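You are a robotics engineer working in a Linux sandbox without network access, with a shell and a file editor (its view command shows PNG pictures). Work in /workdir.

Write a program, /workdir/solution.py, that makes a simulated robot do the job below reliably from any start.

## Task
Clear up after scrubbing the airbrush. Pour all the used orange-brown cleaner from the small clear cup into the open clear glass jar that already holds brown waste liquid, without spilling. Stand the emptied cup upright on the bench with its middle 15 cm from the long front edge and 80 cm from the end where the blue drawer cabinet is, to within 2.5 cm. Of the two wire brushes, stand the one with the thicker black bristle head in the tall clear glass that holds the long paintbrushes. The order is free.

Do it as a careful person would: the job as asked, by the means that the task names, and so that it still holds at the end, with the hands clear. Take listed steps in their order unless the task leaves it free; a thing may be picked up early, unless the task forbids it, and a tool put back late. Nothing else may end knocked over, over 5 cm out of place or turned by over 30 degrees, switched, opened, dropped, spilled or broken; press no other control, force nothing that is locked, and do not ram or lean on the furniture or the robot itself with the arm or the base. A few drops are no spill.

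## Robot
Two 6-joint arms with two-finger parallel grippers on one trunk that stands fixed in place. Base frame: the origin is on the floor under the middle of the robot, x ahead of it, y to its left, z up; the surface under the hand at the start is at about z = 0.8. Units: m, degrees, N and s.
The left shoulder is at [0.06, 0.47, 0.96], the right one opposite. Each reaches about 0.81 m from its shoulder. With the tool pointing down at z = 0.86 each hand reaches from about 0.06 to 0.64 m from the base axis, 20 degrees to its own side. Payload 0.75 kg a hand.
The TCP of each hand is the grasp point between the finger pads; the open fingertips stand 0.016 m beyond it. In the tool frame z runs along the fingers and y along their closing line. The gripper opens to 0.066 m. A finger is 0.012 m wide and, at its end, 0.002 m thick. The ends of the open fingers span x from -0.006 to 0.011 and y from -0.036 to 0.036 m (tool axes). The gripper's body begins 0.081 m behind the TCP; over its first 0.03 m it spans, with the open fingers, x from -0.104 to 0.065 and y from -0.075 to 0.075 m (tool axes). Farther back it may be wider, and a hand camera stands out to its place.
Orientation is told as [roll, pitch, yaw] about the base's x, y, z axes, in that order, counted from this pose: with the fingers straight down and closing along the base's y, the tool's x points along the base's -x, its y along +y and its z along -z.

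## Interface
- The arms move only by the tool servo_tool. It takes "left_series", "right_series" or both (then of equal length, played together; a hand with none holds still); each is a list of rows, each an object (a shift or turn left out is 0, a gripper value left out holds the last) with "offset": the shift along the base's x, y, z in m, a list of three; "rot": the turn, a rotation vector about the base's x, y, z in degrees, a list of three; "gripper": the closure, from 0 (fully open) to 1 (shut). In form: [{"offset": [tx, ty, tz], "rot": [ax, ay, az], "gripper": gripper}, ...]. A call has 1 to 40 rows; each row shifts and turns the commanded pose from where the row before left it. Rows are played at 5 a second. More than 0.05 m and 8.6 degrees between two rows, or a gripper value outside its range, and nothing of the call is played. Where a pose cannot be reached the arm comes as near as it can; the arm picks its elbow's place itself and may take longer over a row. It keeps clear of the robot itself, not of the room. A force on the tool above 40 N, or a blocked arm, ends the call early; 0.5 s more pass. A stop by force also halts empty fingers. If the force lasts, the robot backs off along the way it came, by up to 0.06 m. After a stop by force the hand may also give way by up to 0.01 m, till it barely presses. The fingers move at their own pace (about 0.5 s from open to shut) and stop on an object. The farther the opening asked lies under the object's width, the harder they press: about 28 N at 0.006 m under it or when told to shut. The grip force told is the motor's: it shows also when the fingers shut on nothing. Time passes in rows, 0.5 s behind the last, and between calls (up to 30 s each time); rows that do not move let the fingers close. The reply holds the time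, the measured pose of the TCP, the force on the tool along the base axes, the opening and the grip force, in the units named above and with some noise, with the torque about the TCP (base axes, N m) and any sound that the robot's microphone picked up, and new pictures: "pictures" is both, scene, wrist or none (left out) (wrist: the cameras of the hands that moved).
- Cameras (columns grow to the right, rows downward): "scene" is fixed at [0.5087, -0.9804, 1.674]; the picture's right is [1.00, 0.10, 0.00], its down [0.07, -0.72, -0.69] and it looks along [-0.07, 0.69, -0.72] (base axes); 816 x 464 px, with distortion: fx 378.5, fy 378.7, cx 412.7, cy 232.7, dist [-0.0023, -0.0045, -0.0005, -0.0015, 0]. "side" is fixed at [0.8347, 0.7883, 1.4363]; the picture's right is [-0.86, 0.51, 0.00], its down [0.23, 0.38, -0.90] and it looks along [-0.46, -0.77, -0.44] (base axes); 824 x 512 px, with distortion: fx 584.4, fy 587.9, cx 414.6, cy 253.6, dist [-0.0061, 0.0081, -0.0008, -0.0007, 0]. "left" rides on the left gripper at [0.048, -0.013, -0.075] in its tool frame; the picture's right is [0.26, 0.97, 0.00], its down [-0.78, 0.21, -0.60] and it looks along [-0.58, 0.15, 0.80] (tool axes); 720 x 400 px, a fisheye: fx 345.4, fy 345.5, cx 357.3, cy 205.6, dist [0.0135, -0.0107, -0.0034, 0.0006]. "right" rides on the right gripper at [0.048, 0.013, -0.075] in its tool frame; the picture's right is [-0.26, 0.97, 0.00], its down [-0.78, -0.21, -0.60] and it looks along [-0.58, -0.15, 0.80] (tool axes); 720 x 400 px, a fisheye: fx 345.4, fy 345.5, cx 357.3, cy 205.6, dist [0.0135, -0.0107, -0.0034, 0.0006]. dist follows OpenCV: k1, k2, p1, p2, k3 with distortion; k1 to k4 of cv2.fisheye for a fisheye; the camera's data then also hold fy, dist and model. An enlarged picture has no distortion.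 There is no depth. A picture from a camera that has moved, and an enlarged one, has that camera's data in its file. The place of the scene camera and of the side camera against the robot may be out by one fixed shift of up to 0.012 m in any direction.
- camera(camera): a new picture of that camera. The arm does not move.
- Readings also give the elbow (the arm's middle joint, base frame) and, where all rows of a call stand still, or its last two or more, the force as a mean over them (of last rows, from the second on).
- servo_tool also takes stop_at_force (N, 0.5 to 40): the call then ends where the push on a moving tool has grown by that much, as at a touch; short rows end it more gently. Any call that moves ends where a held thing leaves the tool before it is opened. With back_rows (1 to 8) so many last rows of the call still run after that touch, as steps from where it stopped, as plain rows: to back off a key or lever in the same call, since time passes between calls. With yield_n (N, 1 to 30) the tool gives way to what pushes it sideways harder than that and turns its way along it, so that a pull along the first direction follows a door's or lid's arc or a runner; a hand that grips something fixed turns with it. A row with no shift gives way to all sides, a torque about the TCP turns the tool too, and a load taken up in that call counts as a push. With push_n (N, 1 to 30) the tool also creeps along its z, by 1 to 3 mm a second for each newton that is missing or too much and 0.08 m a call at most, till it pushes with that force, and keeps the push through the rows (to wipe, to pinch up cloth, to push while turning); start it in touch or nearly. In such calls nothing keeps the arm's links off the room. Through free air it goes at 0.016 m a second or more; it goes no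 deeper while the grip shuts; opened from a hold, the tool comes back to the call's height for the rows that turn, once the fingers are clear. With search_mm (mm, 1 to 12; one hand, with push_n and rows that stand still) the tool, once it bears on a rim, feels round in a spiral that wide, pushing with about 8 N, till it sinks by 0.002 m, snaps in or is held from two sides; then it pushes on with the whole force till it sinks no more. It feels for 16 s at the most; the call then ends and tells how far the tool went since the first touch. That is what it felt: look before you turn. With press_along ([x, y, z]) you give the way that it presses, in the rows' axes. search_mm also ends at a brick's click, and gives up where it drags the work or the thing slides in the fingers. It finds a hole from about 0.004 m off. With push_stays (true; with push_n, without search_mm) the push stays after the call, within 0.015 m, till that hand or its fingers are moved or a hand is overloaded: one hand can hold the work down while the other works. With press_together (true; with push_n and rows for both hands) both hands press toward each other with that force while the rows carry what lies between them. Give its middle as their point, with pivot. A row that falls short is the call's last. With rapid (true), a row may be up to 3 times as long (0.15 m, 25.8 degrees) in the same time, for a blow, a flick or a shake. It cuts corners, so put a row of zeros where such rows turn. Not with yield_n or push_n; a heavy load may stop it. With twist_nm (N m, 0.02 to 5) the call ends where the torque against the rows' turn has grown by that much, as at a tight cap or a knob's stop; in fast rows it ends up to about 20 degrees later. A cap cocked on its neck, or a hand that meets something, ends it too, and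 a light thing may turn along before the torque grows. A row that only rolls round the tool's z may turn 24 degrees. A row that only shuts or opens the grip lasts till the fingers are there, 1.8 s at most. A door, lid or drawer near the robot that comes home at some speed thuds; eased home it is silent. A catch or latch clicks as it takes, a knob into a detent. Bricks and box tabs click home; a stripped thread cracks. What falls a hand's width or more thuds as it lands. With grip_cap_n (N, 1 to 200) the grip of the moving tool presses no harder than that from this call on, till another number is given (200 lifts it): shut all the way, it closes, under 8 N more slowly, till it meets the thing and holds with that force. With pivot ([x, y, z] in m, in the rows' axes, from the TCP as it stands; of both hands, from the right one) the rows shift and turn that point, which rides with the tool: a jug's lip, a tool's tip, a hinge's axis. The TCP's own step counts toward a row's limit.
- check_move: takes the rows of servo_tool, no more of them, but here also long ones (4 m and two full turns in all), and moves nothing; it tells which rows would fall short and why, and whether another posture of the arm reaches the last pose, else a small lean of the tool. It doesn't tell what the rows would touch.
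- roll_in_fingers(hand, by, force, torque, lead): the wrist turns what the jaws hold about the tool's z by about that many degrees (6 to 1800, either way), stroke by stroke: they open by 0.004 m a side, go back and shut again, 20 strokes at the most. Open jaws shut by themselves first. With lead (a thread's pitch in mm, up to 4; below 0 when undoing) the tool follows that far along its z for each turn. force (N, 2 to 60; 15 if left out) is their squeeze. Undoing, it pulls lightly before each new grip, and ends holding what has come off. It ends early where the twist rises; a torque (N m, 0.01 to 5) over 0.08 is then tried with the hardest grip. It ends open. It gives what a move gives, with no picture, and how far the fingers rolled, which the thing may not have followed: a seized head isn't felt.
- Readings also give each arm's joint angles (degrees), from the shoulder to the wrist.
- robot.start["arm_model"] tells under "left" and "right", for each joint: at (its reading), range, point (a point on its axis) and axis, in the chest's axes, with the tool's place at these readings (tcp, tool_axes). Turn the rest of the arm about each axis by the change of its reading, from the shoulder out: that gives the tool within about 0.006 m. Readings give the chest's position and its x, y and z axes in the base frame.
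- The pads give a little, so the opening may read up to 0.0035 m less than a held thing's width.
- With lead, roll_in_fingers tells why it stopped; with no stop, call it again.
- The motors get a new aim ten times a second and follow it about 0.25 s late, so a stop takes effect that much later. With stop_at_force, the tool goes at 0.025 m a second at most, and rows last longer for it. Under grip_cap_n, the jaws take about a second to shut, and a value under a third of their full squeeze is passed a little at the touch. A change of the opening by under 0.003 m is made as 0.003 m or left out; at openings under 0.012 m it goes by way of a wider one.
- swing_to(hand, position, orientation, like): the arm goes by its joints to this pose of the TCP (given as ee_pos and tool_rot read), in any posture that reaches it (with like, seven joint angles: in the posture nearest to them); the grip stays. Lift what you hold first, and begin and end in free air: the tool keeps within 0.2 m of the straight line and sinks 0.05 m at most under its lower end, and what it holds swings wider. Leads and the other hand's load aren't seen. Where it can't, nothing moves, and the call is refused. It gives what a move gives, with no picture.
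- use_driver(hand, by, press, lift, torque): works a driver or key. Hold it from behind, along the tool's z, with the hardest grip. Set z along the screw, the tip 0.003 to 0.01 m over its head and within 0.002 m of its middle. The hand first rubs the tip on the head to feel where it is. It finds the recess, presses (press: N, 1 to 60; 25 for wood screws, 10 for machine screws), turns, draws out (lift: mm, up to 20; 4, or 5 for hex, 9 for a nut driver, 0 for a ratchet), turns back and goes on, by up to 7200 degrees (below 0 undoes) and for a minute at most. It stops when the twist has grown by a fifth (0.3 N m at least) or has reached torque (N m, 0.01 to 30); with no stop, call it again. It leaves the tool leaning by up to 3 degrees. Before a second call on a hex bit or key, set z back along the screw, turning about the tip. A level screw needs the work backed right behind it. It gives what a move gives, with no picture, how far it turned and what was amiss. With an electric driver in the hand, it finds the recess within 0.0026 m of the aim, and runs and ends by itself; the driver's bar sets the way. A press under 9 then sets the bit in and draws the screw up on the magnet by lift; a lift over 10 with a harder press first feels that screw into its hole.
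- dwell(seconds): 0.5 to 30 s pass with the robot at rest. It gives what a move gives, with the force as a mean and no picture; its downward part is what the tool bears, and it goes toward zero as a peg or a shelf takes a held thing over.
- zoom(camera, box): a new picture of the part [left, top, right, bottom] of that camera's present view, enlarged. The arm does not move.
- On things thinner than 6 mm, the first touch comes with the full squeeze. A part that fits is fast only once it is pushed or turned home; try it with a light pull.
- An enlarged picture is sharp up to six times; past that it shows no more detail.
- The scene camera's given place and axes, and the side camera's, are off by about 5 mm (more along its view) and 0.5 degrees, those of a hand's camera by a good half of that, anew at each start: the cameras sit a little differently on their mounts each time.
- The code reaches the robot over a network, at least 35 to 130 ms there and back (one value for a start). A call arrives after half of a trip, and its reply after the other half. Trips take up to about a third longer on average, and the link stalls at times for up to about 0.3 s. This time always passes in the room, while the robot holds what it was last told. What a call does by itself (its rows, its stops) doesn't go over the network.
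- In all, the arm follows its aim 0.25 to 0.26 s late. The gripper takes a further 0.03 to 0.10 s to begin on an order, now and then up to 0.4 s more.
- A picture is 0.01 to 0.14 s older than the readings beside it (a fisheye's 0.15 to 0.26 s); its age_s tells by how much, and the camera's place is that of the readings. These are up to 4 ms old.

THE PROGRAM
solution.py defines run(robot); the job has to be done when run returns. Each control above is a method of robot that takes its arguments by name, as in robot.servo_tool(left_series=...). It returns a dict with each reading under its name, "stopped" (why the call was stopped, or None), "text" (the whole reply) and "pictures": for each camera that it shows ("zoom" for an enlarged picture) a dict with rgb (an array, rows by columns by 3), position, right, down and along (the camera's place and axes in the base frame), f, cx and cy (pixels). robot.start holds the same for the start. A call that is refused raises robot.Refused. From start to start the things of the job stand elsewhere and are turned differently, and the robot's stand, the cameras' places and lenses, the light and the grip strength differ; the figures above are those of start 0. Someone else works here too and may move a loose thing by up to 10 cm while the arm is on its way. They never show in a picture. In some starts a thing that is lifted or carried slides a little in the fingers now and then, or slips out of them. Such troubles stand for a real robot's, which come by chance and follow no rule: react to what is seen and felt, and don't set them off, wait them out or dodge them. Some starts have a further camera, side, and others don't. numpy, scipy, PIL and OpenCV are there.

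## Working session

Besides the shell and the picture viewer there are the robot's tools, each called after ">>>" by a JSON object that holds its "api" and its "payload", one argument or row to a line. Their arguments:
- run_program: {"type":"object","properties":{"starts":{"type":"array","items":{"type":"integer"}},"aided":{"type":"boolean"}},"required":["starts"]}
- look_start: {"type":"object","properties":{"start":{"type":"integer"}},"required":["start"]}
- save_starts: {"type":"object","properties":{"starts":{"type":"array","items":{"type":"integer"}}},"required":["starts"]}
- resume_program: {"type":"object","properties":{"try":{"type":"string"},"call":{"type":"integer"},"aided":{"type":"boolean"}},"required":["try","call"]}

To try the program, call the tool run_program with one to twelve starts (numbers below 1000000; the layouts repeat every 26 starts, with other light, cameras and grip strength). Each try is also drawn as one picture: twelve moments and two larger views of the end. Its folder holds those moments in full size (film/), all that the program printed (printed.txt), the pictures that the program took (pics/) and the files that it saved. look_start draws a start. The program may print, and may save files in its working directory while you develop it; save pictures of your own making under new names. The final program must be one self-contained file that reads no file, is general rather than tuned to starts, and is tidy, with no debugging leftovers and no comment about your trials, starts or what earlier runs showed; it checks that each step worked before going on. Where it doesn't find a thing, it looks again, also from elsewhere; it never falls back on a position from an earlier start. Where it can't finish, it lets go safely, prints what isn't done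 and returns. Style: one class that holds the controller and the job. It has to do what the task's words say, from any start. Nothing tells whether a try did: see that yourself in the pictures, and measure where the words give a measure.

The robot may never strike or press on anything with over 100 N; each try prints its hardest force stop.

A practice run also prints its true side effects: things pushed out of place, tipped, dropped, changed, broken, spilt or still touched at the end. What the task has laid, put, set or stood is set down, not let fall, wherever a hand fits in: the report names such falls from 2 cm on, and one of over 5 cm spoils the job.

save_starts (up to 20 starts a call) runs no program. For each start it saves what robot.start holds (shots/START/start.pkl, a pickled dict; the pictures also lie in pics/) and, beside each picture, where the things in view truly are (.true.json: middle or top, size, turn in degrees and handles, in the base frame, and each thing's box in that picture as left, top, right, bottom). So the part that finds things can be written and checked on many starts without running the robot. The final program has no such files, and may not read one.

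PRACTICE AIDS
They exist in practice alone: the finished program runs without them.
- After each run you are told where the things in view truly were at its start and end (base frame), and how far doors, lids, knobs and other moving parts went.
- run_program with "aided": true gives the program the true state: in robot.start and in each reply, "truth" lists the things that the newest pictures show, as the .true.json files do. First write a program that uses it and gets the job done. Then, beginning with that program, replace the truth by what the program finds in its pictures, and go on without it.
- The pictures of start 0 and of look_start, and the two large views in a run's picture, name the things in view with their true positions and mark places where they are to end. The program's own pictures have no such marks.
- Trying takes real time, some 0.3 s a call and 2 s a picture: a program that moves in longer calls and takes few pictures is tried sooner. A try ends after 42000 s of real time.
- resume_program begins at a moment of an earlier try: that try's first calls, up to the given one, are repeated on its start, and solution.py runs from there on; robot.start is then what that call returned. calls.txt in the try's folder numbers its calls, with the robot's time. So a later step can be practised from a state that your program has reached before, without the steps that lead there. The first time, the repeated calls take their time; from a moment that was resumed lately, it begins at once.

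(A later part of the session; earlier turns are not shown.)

View /workdir/v/a.png

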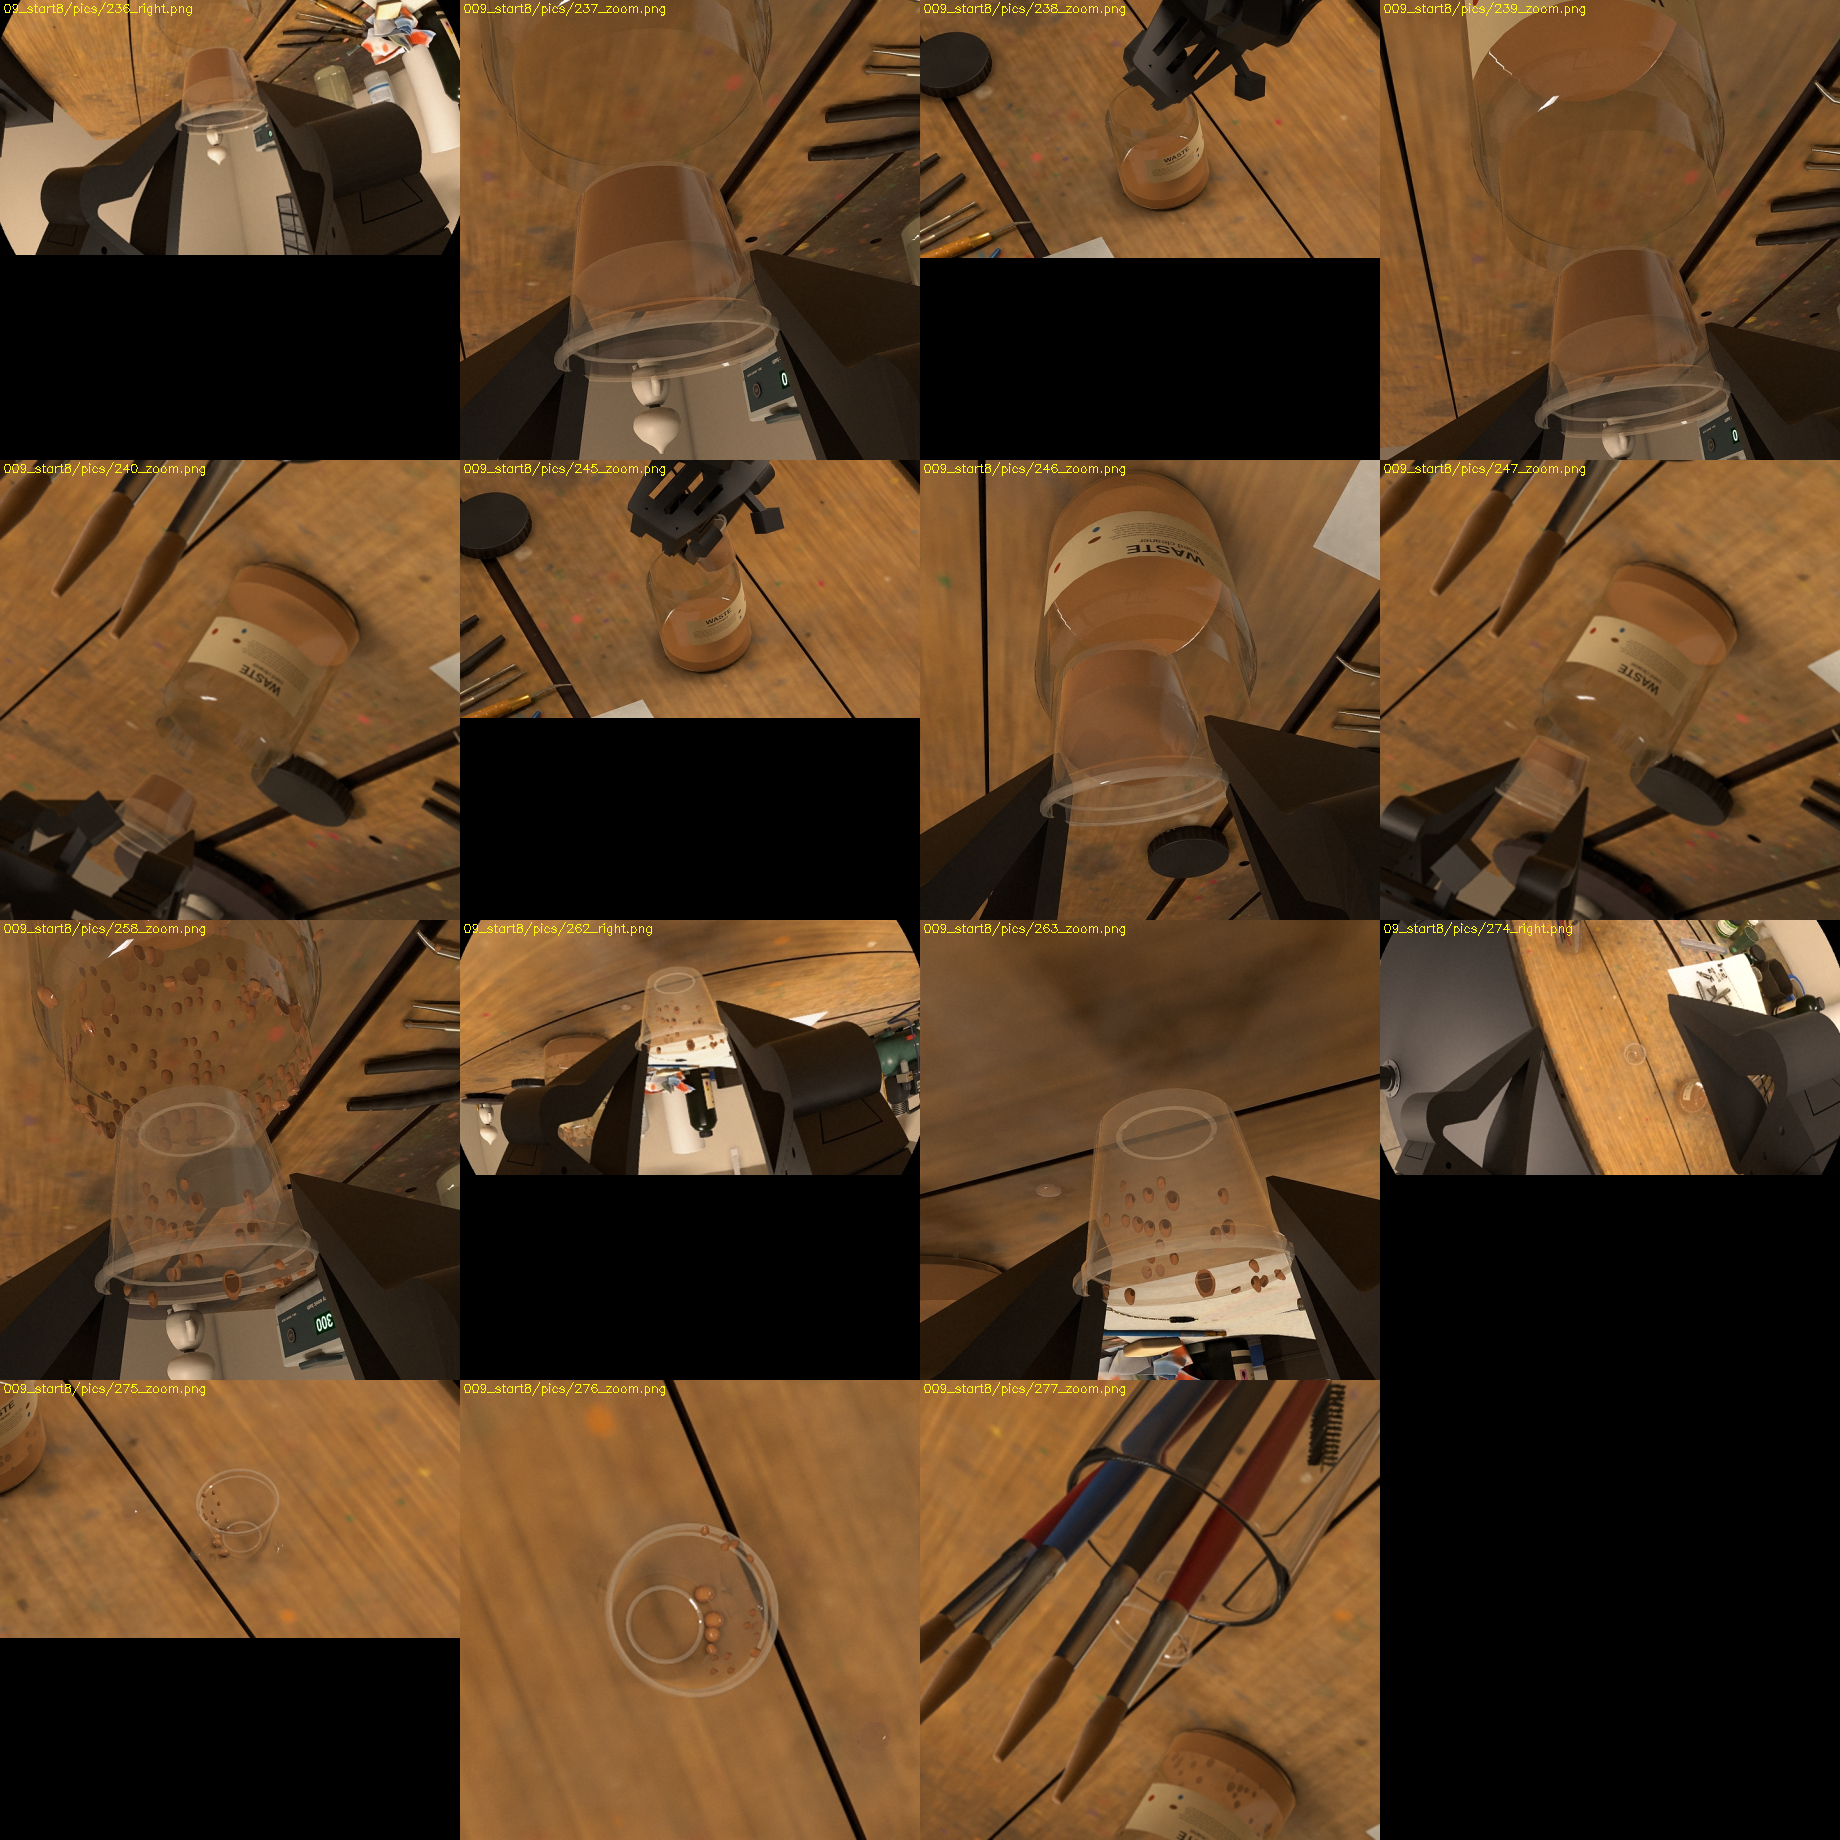

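View /workdir/v/b.png

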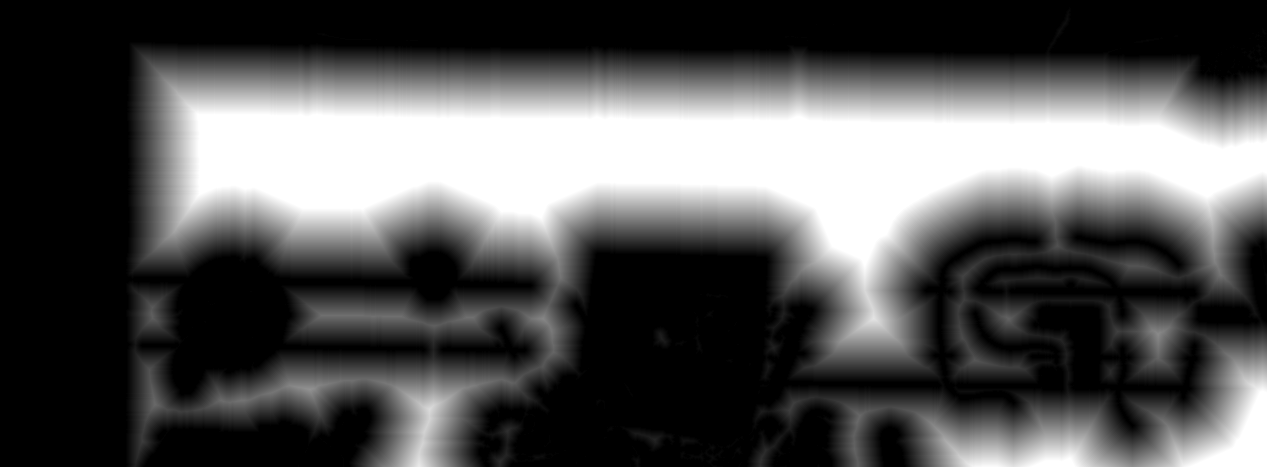

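```bash
cd /workdir && cat build.sh && wc -l src/*.py && cat src/a_head.py src/a_things.py src/b_geometry.py
```

```text
#!/bin/bash
cd /workdir; cat src/*.py > solution.py; if [ -n "$1" ]; then cat dev0.py "$@" >> solution.py; fi; python3 -m py_compile solution.py
   31 src/a_head.py
   35 src/a_things.py
  268 src/b_geometry.py
  184 src/c_shapes.py
  410 src/d_control.py
  131 src/e_find.py
  350 src/f_job.py
 1409 total
"""Clear up after scrubbing an airbrush.

The cameras and joint readings are first calibrated on the grain of the bench. The cup is
then emptied into the waste jar and stood at its place, and the thick wire brush is stood
head up in the tall glass. Lengths are in metres and angles in radians.
"""
from functools import reduce
from itertools import product
from types import SimpleNamespace as Record

import cv2
import numpy as np
from scipy.spatial.transform import Rotation

X, Y, Z = np.eye(3)
DEG = np.pi / 180
HANDS = ("right", "left")
BENCH = 0.8

# The arm: the real ones of its seven readings, and the margins kept from their limits.
JOINTS = [0, 1, 3, 4, 5, 6]
LEAST_ELBOW, LEAST_WRIST, LIMIT_MARGIN = 31 * DEG, 14 * DEG, 4 * DEG
FULL_OPENING = 0.066
FINGERTIP = np.array([0.002, 0.0, 0.016])

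# How far off may be: six joint readings, a camera's turn and place on its mount, an arm's foot.
HAND_DOUBT = np.r_[np.array([1, 0.7, 0.7, 3.5, 1.7, 1.7, 0.4, 0.4, 0.4]) * DEG, [0.004] * 3, [0.001] * 3]
FIXED_DOUBT = np.r_[np.full(9, 0.4 * DEG), [0.008] * 3, [0.001] * 3]
POSTURE_DOUBT = np.array([0.15, 0.2, 0.25, 0.3, 0.25, 0.25]) * DEG


# Postures to look from: metres ahead of the shoulder, inward and over the bench; heading and tilt.
SURVEY = [(0.33, 0.28, 0.32, 20, -8), (0.38, 0.22, 0.31, 100, 0), (0.38, 0.14, 0.31, 165, -10),
          (0.34, 0.24, 0.31, -75, 10), (0.30, -0.16, 0.32, -45, -5), (0.22, 0.30, 0.32, 25, 25)]
HEADINGS = np.arange(-180, 180, 10) * DEG
SIGHT = 40 * DEG

# The colour of the bench's wood, to which every camera is balanced, and the part that is searched.
WOOD = np.array([1.42, 1.0, 0.53])
WORKSPACE = (0.2, -0.6), (0.79, 0.5)

# The cup's place: from the front edge, and from the cabinet's end, which is on the robot's right.
FROM_FRONT, FROM_END, PLACE_TOLERANCE = 0.15, 0.80, 0.018

# Outlines to keep clear of, as (radius, height), and the height of the odds and ends that lie about.
OUTLINES = {"cup": (0.02, 0.032), "jar": (0.037, 0.096), "glass": (0.033, 0.15), "brush": (0.012, 0.008)}
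LOW_THINGS = 0.03
CUP_HEIGHT, CUP_RADIUS, JAR_HEIGHT, GLASS_HEIGHT, GLASS_RADIUS = 0.031, 0.0195, 0.095, 0.15, 0.0295
HEAD_LENGTH, HEAD_RADIUS, BRUSH_LENGTH, PAINTBRUSH_HEIGHT = 0.025, 0.004, 0.098, 0.242

# The lines that show of the round things: rings as (radius, height), walls as two such pairs.
PROFILES = {"cup": Record(rings=[(0.014, 0.0005), (0.0178, 0.028), (0.0197, 0.0302), (0.0185, 0.0316)],
                          walls=[(0.014, 0.001, 0.016, 0.014), (0.016, 0.015, 0.018, 0.028)]),
            "jar": Record(rings=[(0.0355, 0.003), (0.0345, 0.014), (0.03, 0.094)],
                          walls=[(0.036, 0.006, 0.036, 0.04), (0.036, 0.043, 0.036, 0.075)]),
            "glass": Record(rings=[(0.03, 0.001), (0.028, 0.013), (0.0305, 0.149), (0.0295, 0.1495)],
                            walls=[(0.03, 0.003, 0.0305, 0.07), (0.0305, 0.08, 0.031, 0.147)])}
CUP_FLOOR = Record(rings=[(0.0095, 0.001)], walls=[])
LEAST_FIT = {"cup": 0.36, "jar": 0.38, "glass": 0.34, "brush": 0.55}

# How things are held: the openings before and during the grip, its force, and the tool's tilt.
GRIPS = {"cup": Record(ready=0.056, least=0.024, most=0.043, force=6, slant=42 * DEG),
         "brush": Record(ready=0.0135, least=0.004, most=0.0115, force=12, slant=45 * DEG)}
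CUP_RIM = np.array([0.001, 0.0, 0.003])


# ---------------------------------------------------------------- geometry

def norm(v):
    return np.linalg.norm(v, axis=-1)


def unit(v):
    return v / norm(v)[..., None]


def inv(rot):
    return np.swapaxes(rot, -1, -2)


def apply(rot, v):
    return (rot @ np.asarray(v)[..., None])[..., 0]


def turn(axis, angle):
    """Rotation matrices about one axis, for any number of angles."""
    cross = np.cross(np.eye(3), axis)
    angle = np.asarray(angle, float)[..., None, None]
    return np.eye(3) + np.sin(angle) * cross + (1 - np.cos(angle)) * (cross @ cross)


def from_vector(v):
    return Rotation.from_rotvec(v).as_matrix()


def to_vector(rot):
    return Rotation.from_matrix(rot).as_rotvec()


def from_axes(axes):
    return Rotation.from_matrix(np.array(axes).T).as_matrix()


def angle_about(axis, u, v):
    return np.arctan2(np.cross(u, v) @ axis, (u * v).sum(-1) - (u @ axis) * (v @ axis))


def aim(heading, tilt=0.0, lean=0.0):
    """A tool that points down, then tilts toward its heading and leans to the left of it."""
    return turn(Z, heading) @ turn(X, lean) @ turn(-Y, tilt) @ np.diag([-1.0, 1.0, -1.0])


def combinations(*values):
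    return [v.ravel() for v in np.meshgrid(*values, indexing="ij")]


def box(xs, ys, zs, step):
    return np.transpose(combinations(*[np.linspace(a, b, int(np.ceil((b - a) / step)) + 1) for a, b in (xs, ys, zs)]))


def grid(low, high, step, z=BENCH):
    """Points of a level plane: rows along x, columns along y."""
    x, y = np.meshgrid(np.arange(low[0], high[0], step), np.arange(low[1], high[1], step), indexing="ij")
    return np.stack([x, y, np.full(x.shape, z)], -1)


def hand_shape(opening):
    """Points on the fingers, rail, camera, housing and wrist, in the tool's frame."""
    back, corner, side = combinations(np.linspace(0, 0.076, 16), range(4), [-1, 1])
    front, rear = np.minimum(0.006 + 0.3 * back, 0.026), -np.minimum(0.006 + 0.38 * back, 0.03)
    thick = np.minimum(0.002 + 0.46 * back, 0.028)
    fingers = FINGERTIP + np.c_[np.choose(corner, [rear, front, front, front - 0.012]),
                                side * (opening / 2 + np.choose(corner, [np.minimum(thick, 0.01), 0, thick, thick])), -back]
    return np.vstack([fingers,
                      box((-0.028, 0.028), (-0.077, 0.077), (-0.108, -0.065), 0.022),
                      box((0.04, 0.067), (-0.025, 0.025), (-0.093, -0.067), 0.02),
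                      box((-0.112, -0.03), (-0.025, 0.025), (-0.145, -0.088), 0.03),
                      box((-0.03, 0.03), (-0.03, 0.03), (-0.23, -0.11), 0.04)])


def forward(arm, q):
    """The TCP's place and turn at these joint angles, and each joint's point and axis."""
    rot, shift, points, axes = np.eye(3), np.zeros(3), [], []
    for point, axis, angle in zip(arm.points, arm.axes, np.moveaxis(q - arm.zero, -1, 0)):
        points.append(rot @ point + shift)
        axes.append(rot @ axis)
        step = turn(axis, angle)
        shift, rot = shift + apply(rot, point - step @ point), rot @ step
    return rot @ arm.tcp + shift, rot @ arm.rot, points, axes


def inverse(arm, place, rot):
    """Joint angles for TCP poses, with the elbow up and the wrist bent forward."""
    axes, (shoulder, elbow, wrist) = arm.axes, arm.points[[1, 2, 4]]
    upper, fore, across, along = elbow - shoulder, wrist - elbow, arm.rot[:, 0], arm.rot[:, 2]
    rest = rot @ arm.rot.T
    reach = place + rest @ (wrist - arm.tcp) - shoulder
    waist = angle_about(axes[0], wrist - shoulder, reach)
    reach = apply(turn(axes[0], -waist), reach)
    cosine = (norm(reach) ** 2 - upper @ upper - fore @ fore) / (2 * norm(upper) * norm(fore))
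    bend = np.arccos(np.clip(cosine, -1, 1)) - angle_about(axes[2], upper, fore)
    lift = angle_about(axes[1], upper + turn(axes[2], bend) @ fore, reach)
    rest = inv(turn(axes[0], waist) @ turn(axes[1], lift + bend)) @ rest
    pitch = np.arccos(np.clip(rest @ along @ unit(fore), -1, 1)) - angle_about(axes[4], fore, along)
    twist = angle_about(axes[3], turn(axes[4], pitch) @ along, rest @ along)
    roll = angle_about(axes[5], across, inv(turn(axes[3], twist) @ turn(axes[4], pitch)) @ rest @ across)
    q = arm.zero + np.stack([waist, lift, bend, twist, pitch, roll], -1)
    return (q + np.pi) % (2 * np.pi) - np.pi


def slack(arm, q):
    """How far the nearest joint is from a limit; below zero where a pose is out of reach."""
    return np.minimum(q - arm.limits[:, 0], arm.limits[:, 1] - q).min(-1)


def passable(arm, path, margin=0.0):
    """Whether paths of joint angles stay within reach and are free of jumps."""
    return (slack(arm, path).min(-1) > margin) & (np.abs(np.diff(path, axis=-2)).max((-1, -2)) < 20 * DEG)


def choose(trouble, merit, *conditions):
    """The number of the best option that meets all conditions."""
    allowed = np.all(conditions, 0)
    if not allowed.any():
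        raise RuntimeError(trouble)
    return np.argmax(np.where(allowed, merit, -np.inf))


def stand_off(place, rot, distance):
    """A place on the way to a grip: a little above it and this far back along the fingers."""
    return place + 0.013 * Z - distance * rot[..., 2]


def circle(radius, height, count=24):
    return turn(Z, np.linspace(0, 2 * np.pi, count, endpoint=False)) @ [radius, 0.0, height]


def brush_shape(head, handle):
    """Points along a brush, from its tip to its foot, given the middle of its head and its handle's way."""
    return head + (np.linspace(0, BRUSH_LENGTH, 15)[:, None] - HEAD_LENGTH / 2) * handle


def paintbrush_radius(height):
    """How far from the glass's axis a paintbrush is that leans on the rim."""
    return 0.024 + 0.115 * (height - GLASS_HEIGHT)


def paintbrush_gap(points, sides):
    """How far points, counted from the glass's foot, are from paintbrushes that lean to these sides."""
    level = np.clip(points[..., 2], 0, PAINTBRUSH_HEIGHT)
    reach = paintbrush_radius(level)
    toward = reduce(np.maximum, (points @ side for side in sides))
    return np.sqrt(np.abs(norm(points - level[..., None] * Z) ** 2 + reach * (reach - 2 * toward))) - 0.004


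# ---------------------------------------------------------------- pictures

def project(view, points):
    local = (points - view.place) @ view.rot
    k = view.dist
    if view.fisheye:
        radius = np.hypot(local[..., 0], local[..., 1]) + 1e-12
        angle = np.minimum(np.arctan2(radius, local[..., 2]), 1.5)
        s = angle * angle
        flat = local[..., :2] * (angle * (1 + s * (k[0] + s * (k[1] + s * (k[2] + s * k[3])))) / radius)[..., None]
    else:
        flat = np.clip(local[..., :2] / np.maximum(local[..., 2:], 1e-4), -9, 9)
        if k is not None:
            s = np.minimum((flat ** 2).sum(-1, keepdims=True), 2)
            skew = np.array([k[3], k[2]])
            flat = flat * (1 + s * (k[0] + s * k[1]) + 2 * (flat @ skew)[..., None]) + s * skew
    return (flat * view.focal + view.centre).astype(np.float32)


def in_picture(view, pixels):
    rows, columns = view.rgb.shape[:2]
    u, v = pixels[..., 0], pixels[..., 1]
    return (u > 1) & (u < columns - 2) & (v > 1) & (v < rows - 2)


def flatten(view, plane):
    """The picture drawn on a grid of points, and which of them it shows."""
    pixels = project(view, plane)
    seen = in_picture(view, pixels)
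    image = cv2.remap(view.rgb, pixels, None, cv2.INTER_LINEAR, borderMode=cv2.BORDER_REPLICATE)
    shrink = norm(plane[1, 0] - plane[0, 0]) * view.focal[0] / norm(plane - view.place)
    for factor in (2, 4, 8):
        coarse = seen & (shrink > 0.75 * factor)
        if coarse.any():
            image[coarse] = cv2.remap(blur(view.rgb, 0.4 * factor), pixels, None, cv2.INTER_LINEAR)[coarse]
    if view.free is not None:
        seen &= cv2.remap(view.free, pixels, None, cv2.INTER_NEAREST) > 0
    return image, seen


def blur(image, sigma):
    return cv2.GaussianBlur(image, (0, 0), sigma)


def morph(mask, operation, radius):
    disc = cv2.getStructuringElement(cv2.MORPH_ELLIPSE, (2 * round(radius) + 1,) * 2)
    return cv2.morphologyEx(mask.astype(np.uint8), operation, disc) > 0


def shades(image):
    """Brightness, redness and yellowness on log scales, so that exposure only shifts them."""
    red, green, blue = np.moveaxis(np.log(image.astype(np.float32) + 12), -1, 0)
    return np.stack([(red + green + blue) / 3, 3 * (red - green), 2 * (green - blue)], -1)


def wooden(image):
    red, green, blue = np.moveaxis(image.astype(np.float32), -1, 0)
    return (red > 75) & (red > 1.8 * blue) & (red > 1.05 * green) & (red < 1.75 * green)


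def painted(image):
    """Where a picture has the red, blue or black of a paintbrush's handle."""
    red, green, blue = np.moveaxis(image.astype(np.float32), -1, 0)
    return (red > 1.75 * green) | (blue > 0.95 * green) & (red < 150) | (red < 0.5 * np.percentile(red, 80))


def grain(view, plane):
    """The fine pattern of the bench's top as this picture shows it."""
    step = norm(plane[1, 0] - plane[0, 0])
    image, seen = flatten(view, plane)
    sharp = norm(plane - view.place) ** 2 < 0.007 * view.focal[0] * (view.place[2] - BENCH)
    mask = morph(wooden(image) & seen, cv2.MORPH_CLOSE, 0.008 / step) & seen & sharp
    mask = morph(mask, cv2.MORPH_ERODE, 0.003 / step).astype(np.float32)
    tones = shades(image) * mask[..., None]
    fine, broad = [blur(tones, sigma) / (blur(mask, sigma)[..., None] + 1e-4) for sigma in (1.1, 5)]
    return Record(pattern=np.tanh((fine - broad) / 0.06) * mask[..., None], mask=mask,
                  view=view, place=view.place, rot=view.rot)


def match_grain(one, other, plane, reach, half=14):
    """Rays of two pictures that meet on the same spots of the bench, or None."""
    step, size = norm(plane[1, 0] - plane[0, 0]), 2 * half + 1
    reach = round(reach / step)
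    usable = (cv2.blur(one.mask, (size, size)) > 0.85) & (cv2.blur(other.mask, (size, size)) > 0.6)
    usable = usable[half:-half, half:-half]
    stride = max(8, round(np.sqrt(usable.sum() / 120)))
    padded = cv2.copyMakeBorder(other.pattern, reach, reach, reach, reach, cv2.BORDER_CONSTANT)
    pairs = []
    for i, j in np.argwhere(usable[::stride, ::stride]) * stride:
        fit = cv2.matchTemplate(padded[i:i + size + 2 * reach, j:j + size + 2 * reach],
                                one.pattern[i:i + size, j:j + size], cv2.TM_CCORR_NORMED)
        _, best, _, (b, a) = cv2.minMaxLoc(fit)
        if best < 0.55 or not (0 < a < 2 * reach and 0 < b < 2 * reach):
            continue
        near = fit[a - 1:a + 2, b - 1:b + 2]
        skew = (near[0, 2] + near[2, 0] - near[2, 2] - near[0, 0]) / 4
        bend = np.array([[2 * best - near[2, 1] - near[0, 1], skew], [skew, 2 * best - near[1, 2] - near[1, 0]]])
        if np.linalg.eigvalsh(bend)[0] > 0.008:
            rest = np.linalg.solve(bend, [near[2, 1] - near[0, 1], near[1, 2] - near[1, 0]]) / 2
            spot = plane[i + half, j + half]
            pairs.append((spot, spot + np.r_[np.array([a, b]) - reach + np.clip(rest, -1, 1), 0] * step))
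    if len(pairs) < 12:
        return None
    pairs = np.array(pairs)
    _, agree = cv2.findHomography(pairs[:, 0, :2], pairs[:, 1, :2], cv2.RANSAC, 1.3 * step)
    if agree is None or agree.sum() < max(12, 0.4 * len(pairs)):
        return None
    pairs = pairs[agree.ravel() > 0]
    return [(side.view, (pairs[:, k] - side.place) @ side.rot) for k, side in enumerate((one, other))]


def bench_hits(view, rays):
    """Where rays meet the bench, and how that changes as the camera turns and shifts."""
    rays = rays @ view.rot.T
    reach = rays * (BENCH - view.place[2]) / rays[:, 2:]
    slide = np.eye(3)[:2] - (rays[:, :2] / rays[:, 2:])[..., None] * Z
    return (view.place + reach)[:, :2], np.concatenate([np.cross(reach[:, None], slide), slide], -1)
```

```bash
cd /workdir && cat src/c_shapes.py
```

```text
# ---------------------------------------------------------------- shapes in pictures

def sample(view, image, points, pixels=None):
    """An image's values where a picture shows these points, and whether it does; the image may be scaled."""
    pixels = project(view, points) if pixels is None else pixels
    seen = in_picture(view, pixels)
    u, v = np.moveaxis(pixels * seen[..., None] + 0.5, -1, 0)
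    if view.free is not None:
        seen &= view.free[v.astype(int), u.astype(int)] > 0
    rows, columns = np.divide(image.shape[:2], view.rgb.shape[:2])
    return image[(v * rows).astype(int), (u * columns).astype(int)], seen


def rescaled(view, point, detail):
    """The picture with pixels no finer than this length at a point, and their true length."""
    length = norm(point - view.place) / view.focal[0]
    factor = min(1, length / detail)
    return cv2.resize(view.rgb, None, fx=factor, fy=factor, interpolation=cv2.INTER_AREA), length / factor


def edges(view, point, detail):
    """How clearly, and which way, a line runs through each pixel, as a vector of the doubled angle."""
    tones = blur(shades(rescaled(view, point, detail)[0]), 0.6)
    across, down = cv2.Sobel(tones, -1, 1, 0) / 8, cv2.Sobel(tones, -1, 0, 1) / 8
    tensor = blur(np.stack([across ** 2 - down ** 2, 2 * across * down, across ** 2 + down ** 2], -1).sum(2), 0.7)
    return tensor[..., :2] / (tensor[..., 2:] + 0.025 ** 2)


def outline(profile, eye, count):
    """Points on a round thing's rings and sides, for each of these eyes, and the line's way at each."""
    ring = np.vstack([circle(*ring, 2 * count) for ring in profile.rings])
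    points, ways = [ring + 0 * eye[:, None]], [unit(np.cross(Z, ring)) + 0 * eye[:, None]]
    for (low, bottom, high, top), side in product(profile.walls, (-1, 1)):
        flare = (high - low) / (top - bottom)
        graze = np.arccos(np.clip((low + flare * (eye[:, 2] - bottom)) / norm(eye[:, :2]), -1, 1))
        out = (turn(Z, angle_about(Z, X, eye) + side * graze) @ X)[:, None]
        points.append(out * np.linspace(low, high, count)[:, None] + np.linspace(bottom, top, count)[:, None] * Z)
        ways.append(np.repeat(flare * out + Z, count, 1))
    return np.concatenate(points, 1), np.concatenate(ways, 1)


def outline_fit(views, profile, feet, detail, rots=np.eye(3), count=16):
    """How well a round thing's lines, at each of these poses, lie on lines of the pictures."""
    rots = np.broadcast_to(rots, (len(feet), 3, 3))
    total, shown = np.zeros((2, len(views), len(feet)))
    for number, view in enumerate(views):
        lines = edges(view, feet.mean(0), detail)
        for part in np.array_split(np.arange(len(feet)), len(feet) // 1000 + 1):
            points, ways = outline(profile, apply(inv(rots[part]), view.place - feet[part]), count)
            points = feet[part, None] + points @ inv(rots[part])
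            pixels = project(view, points)
            u, v = np.moveaxis(project(view, points + 0.001 * ways @ inv(rots[part])) - pixels, -1, 0)
            line, seen = sample(view, lines, points, pixels)
            agree = (line[..., 0] * (v * v - u * u) - 2 * line[..., 1] * u * v) / (u * u + v * v + 1e-9)
            total[number, part], shown[number, part] = (agree * seen).mean(-1), seen.mean(-1)
    return total, shown


def tone(view, point, sigma):
    """A picture's brightness on a log scale, smoothed over this length at a point."""
    image, length = rescaled(view, point, sigma / 2)
    return np.log(blur(image.max(-1).astype(np.float32), sigma / length) + 8)


def dark_spots(views, points):
    """How much the pictures agree that something small and black is at these points."""
    total, shown = 0.0, 1.0
    for view in views:
        level = tone(view, points.mean(0), 0.005)
        uu, uv, vv = (cv2.Sobel(level, -1, *order) / 4 for order in ((2, 0), (1, 1), (0, 2)))
        pit, seen = sample(view, (uu + vv) / 2 - np.hypot((uu - vv) / 2, uv), points)
        total, shown = total + np.tanh(pit / 0.03) * seen, shown + seen
    return total / shown


def head_fit(views, heads, ways):
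    """How clearly a black bristle head, at each of these middles and ways, stands out in the pictures."""
    heads, ways = (part[:, None] for part in np.broadcast_arrays(heads, ways))
    sign, spread = (part[:, None] for part in combinations([-1, 1], [-0.75, -0.25, 0.25, 0.75]))
    total, shown = np.zeros((2, len(views), len(heads)))
    for number, view in enumerate(views):
        level, sight = tone(view, heads.mean((0, 1)), 0.0007), unit(heads - view.place)
        across = unit(np.cross(sight, ways))
        along = np.cross(across, sight)
        bulge = 0.9 * HEAD_RADIUS * np.abs((sight * ways).sum(-1, keepdims=True))
        sides = sign * HEAD_RADIUS * across + spread * HEAD_LENGTH / 2 * ways
        ends = sign * (HEAD_LENGTH / 2 * ways + bulge * along) + 0.6 * spread * HEAD_RADIUS * across
        rim, out = heads + np.hstack([sides, ends]), np.hstack([sign * across, sign * along])
        (inner, seen), (outer, _) = sample(view, level, rim - 0.0014 * out), sample(view, level, rim + 0.0014 * out)
        total[number], shown[number] = (np.tanh(outer - inner) * seen).mean(-1), seen.mean(-1)
    return total, shown


def wire_way(views, head, axis):
    """The way, near a lying head's axis, in which the glitter of its twisted wire runs; or None."""
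    ways = circle(1, 0, 900)
    plane = head + 0.003 * Z + np.arange(0.016, 0.07, 0.0003)[:, None, None] * ways
    evidence = np.zeros(len(ways))
    for view in views:
        image, seen = flatten(view, plane)
        level = blur(shades(image)[..., 0], 0.8)
        ripple = cv2.blur(np.abs(level - cv2.blur(level, (1, 7))), (3, 13)) * morph(seen, cv2.MORPH_ERODE, 4)
        glitter = np.quantile(np.max([np.roll(ripple, k, 1) for k in range(-8, 9, 2)], 0), 0.4, axis=0) + 0.004
        evidence += np.maximum(np.log(glitter / np.quantile(glitter, 0.85)), 0)
    evidence *= np.abs(ways @ axis) > np.cos(25 * DEG)
    ahead = ways @ ways[evidence.argmax()] > 0
    if evidence.max() < 0.7 + evidence[~ahead].max():
        return None
    return unit(ways[ahead & (evidence > 0.8 * evidence.max())].mean(0))


def best_fit(name, views, spot, reach):
    """Where near a spot of the bench the pictures show a thing best, and how well."""
    for step in (0.002, 0.0007):
        spots = around(spot, reach, step)
        if name == "brush":
            number, heading = combinations(range(len(spots)), HEADINGS[:18])
            spots, axes = spots[number], turn(Z, heading) @ X
            total, shown = head_fit(views, spots + HEAD_RADIUS * Z, axes)
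        else:
            axes, (total, shown) = 0 * spots + Z, outline_fit(views, PROFILES[name], spots, 0.0003 + step / 2)
        score = total.sum(0) / (0.8 * shown.sum(0) + 0.2)
        best = score.argmax()
        spot, reach = spots[best], step
    return Record(spot=spot, axis=axes[best], score=score[best])


def likely_spots(name, views, spots):
    """The few spots, of all these, where whole pictures show something like a thing; the likeliest first."""
    if name == "brush":
        score = dark_spots(views, spots + HEAD_RADIUS * Z)
    else:
        total, shown = outline_fit(views, PROFILES[name], spots, 0.002, count=6)
        score = total.sum(0) / (shown.sum(0) + 1)
    fits = [best_fit(name, views, spots[k], 0.004) for k in peaks(spots, score, 0.025, 6)]
    return [fit.spot for fit in sorted(fits, key=lambda fit: -fit.score)]


def paintbrush_sides(views, foot):
    """The sides of the glass to which paintbrushes lean."""
    sides, heights = circle(1, 0, 60), np.linspace(0.1, 0.175, 16)[:, None]
    points = foot + sides[:, None] * paintbrush_radius(heights) + heights * Z
    paint, seen = np.swapaxes([sample(view, painted(view.rgb), points) for view in views], 0, 1)
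    weight = seen.sum(-1) + 1e-3
    share = np.exp((np.log((paint & seen).sum(-1) / weight + 0.1) * weight).sum(0) / weight.sum(0))
    return sides[share >= (share.min() + share.max()) / 2]


def wood_chart(views, plane):
    """Where most of the pictures, weighted by their sharpness, show wood."""
    votes = np.zeros(plane.shape[:2])
    for view in views:
        image, seen = flatten(view, plane)
        votes += (wooden(image) - 0.5) * seen * ((view.place[2] - BENCH) * view.focal[0] / norm(plane - view.place) ** 2) ** 2
    return votes > 0


def first_edge(top, plane):
    """The straight edge where the bench's top begins along the first axis: its inward normal and offset."""
    crossing = np.flatnonzero(top.sum(0) > 0.6 * top.sum(0).max())
    points = plane[top.argmax(0)[crossing], crossing, :2]
    dx, dy, x, y = cv2.fitLine((1000 * points).astype(np.float32), cv2.DIST_L1, 0, 0.01, 0.0001).ravel()
    normal = np.array([-dy, dx], float)
    normal *= np.sign(normal @ (plane[1, 0] - plane[0, 0])[:2])
    offset = normal @ [x, y] / 1000
    if np.mean(np.abs(points @ normal - offset) < 0.005) < 0.5 or top[0].mean() > 0.3:
        raise RuntimeError("an edge of the bench does not show")
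    return normal, offset


def peaks(points, score, apart, most):
    """The numbers of the best points that lie this far from each other."""
    score, found = score.copy(), []
    while len(found) < most and np.isfinite(score.max()):
        found.append(score.argmax())
        score[norm(points - points[found[-1]]) < apart] = -np.inf
    return found


def around(point, reach, step):
    return grid(point - reach, point + reach + step / 2, step, point[2]).reshape(-1, 3)
```

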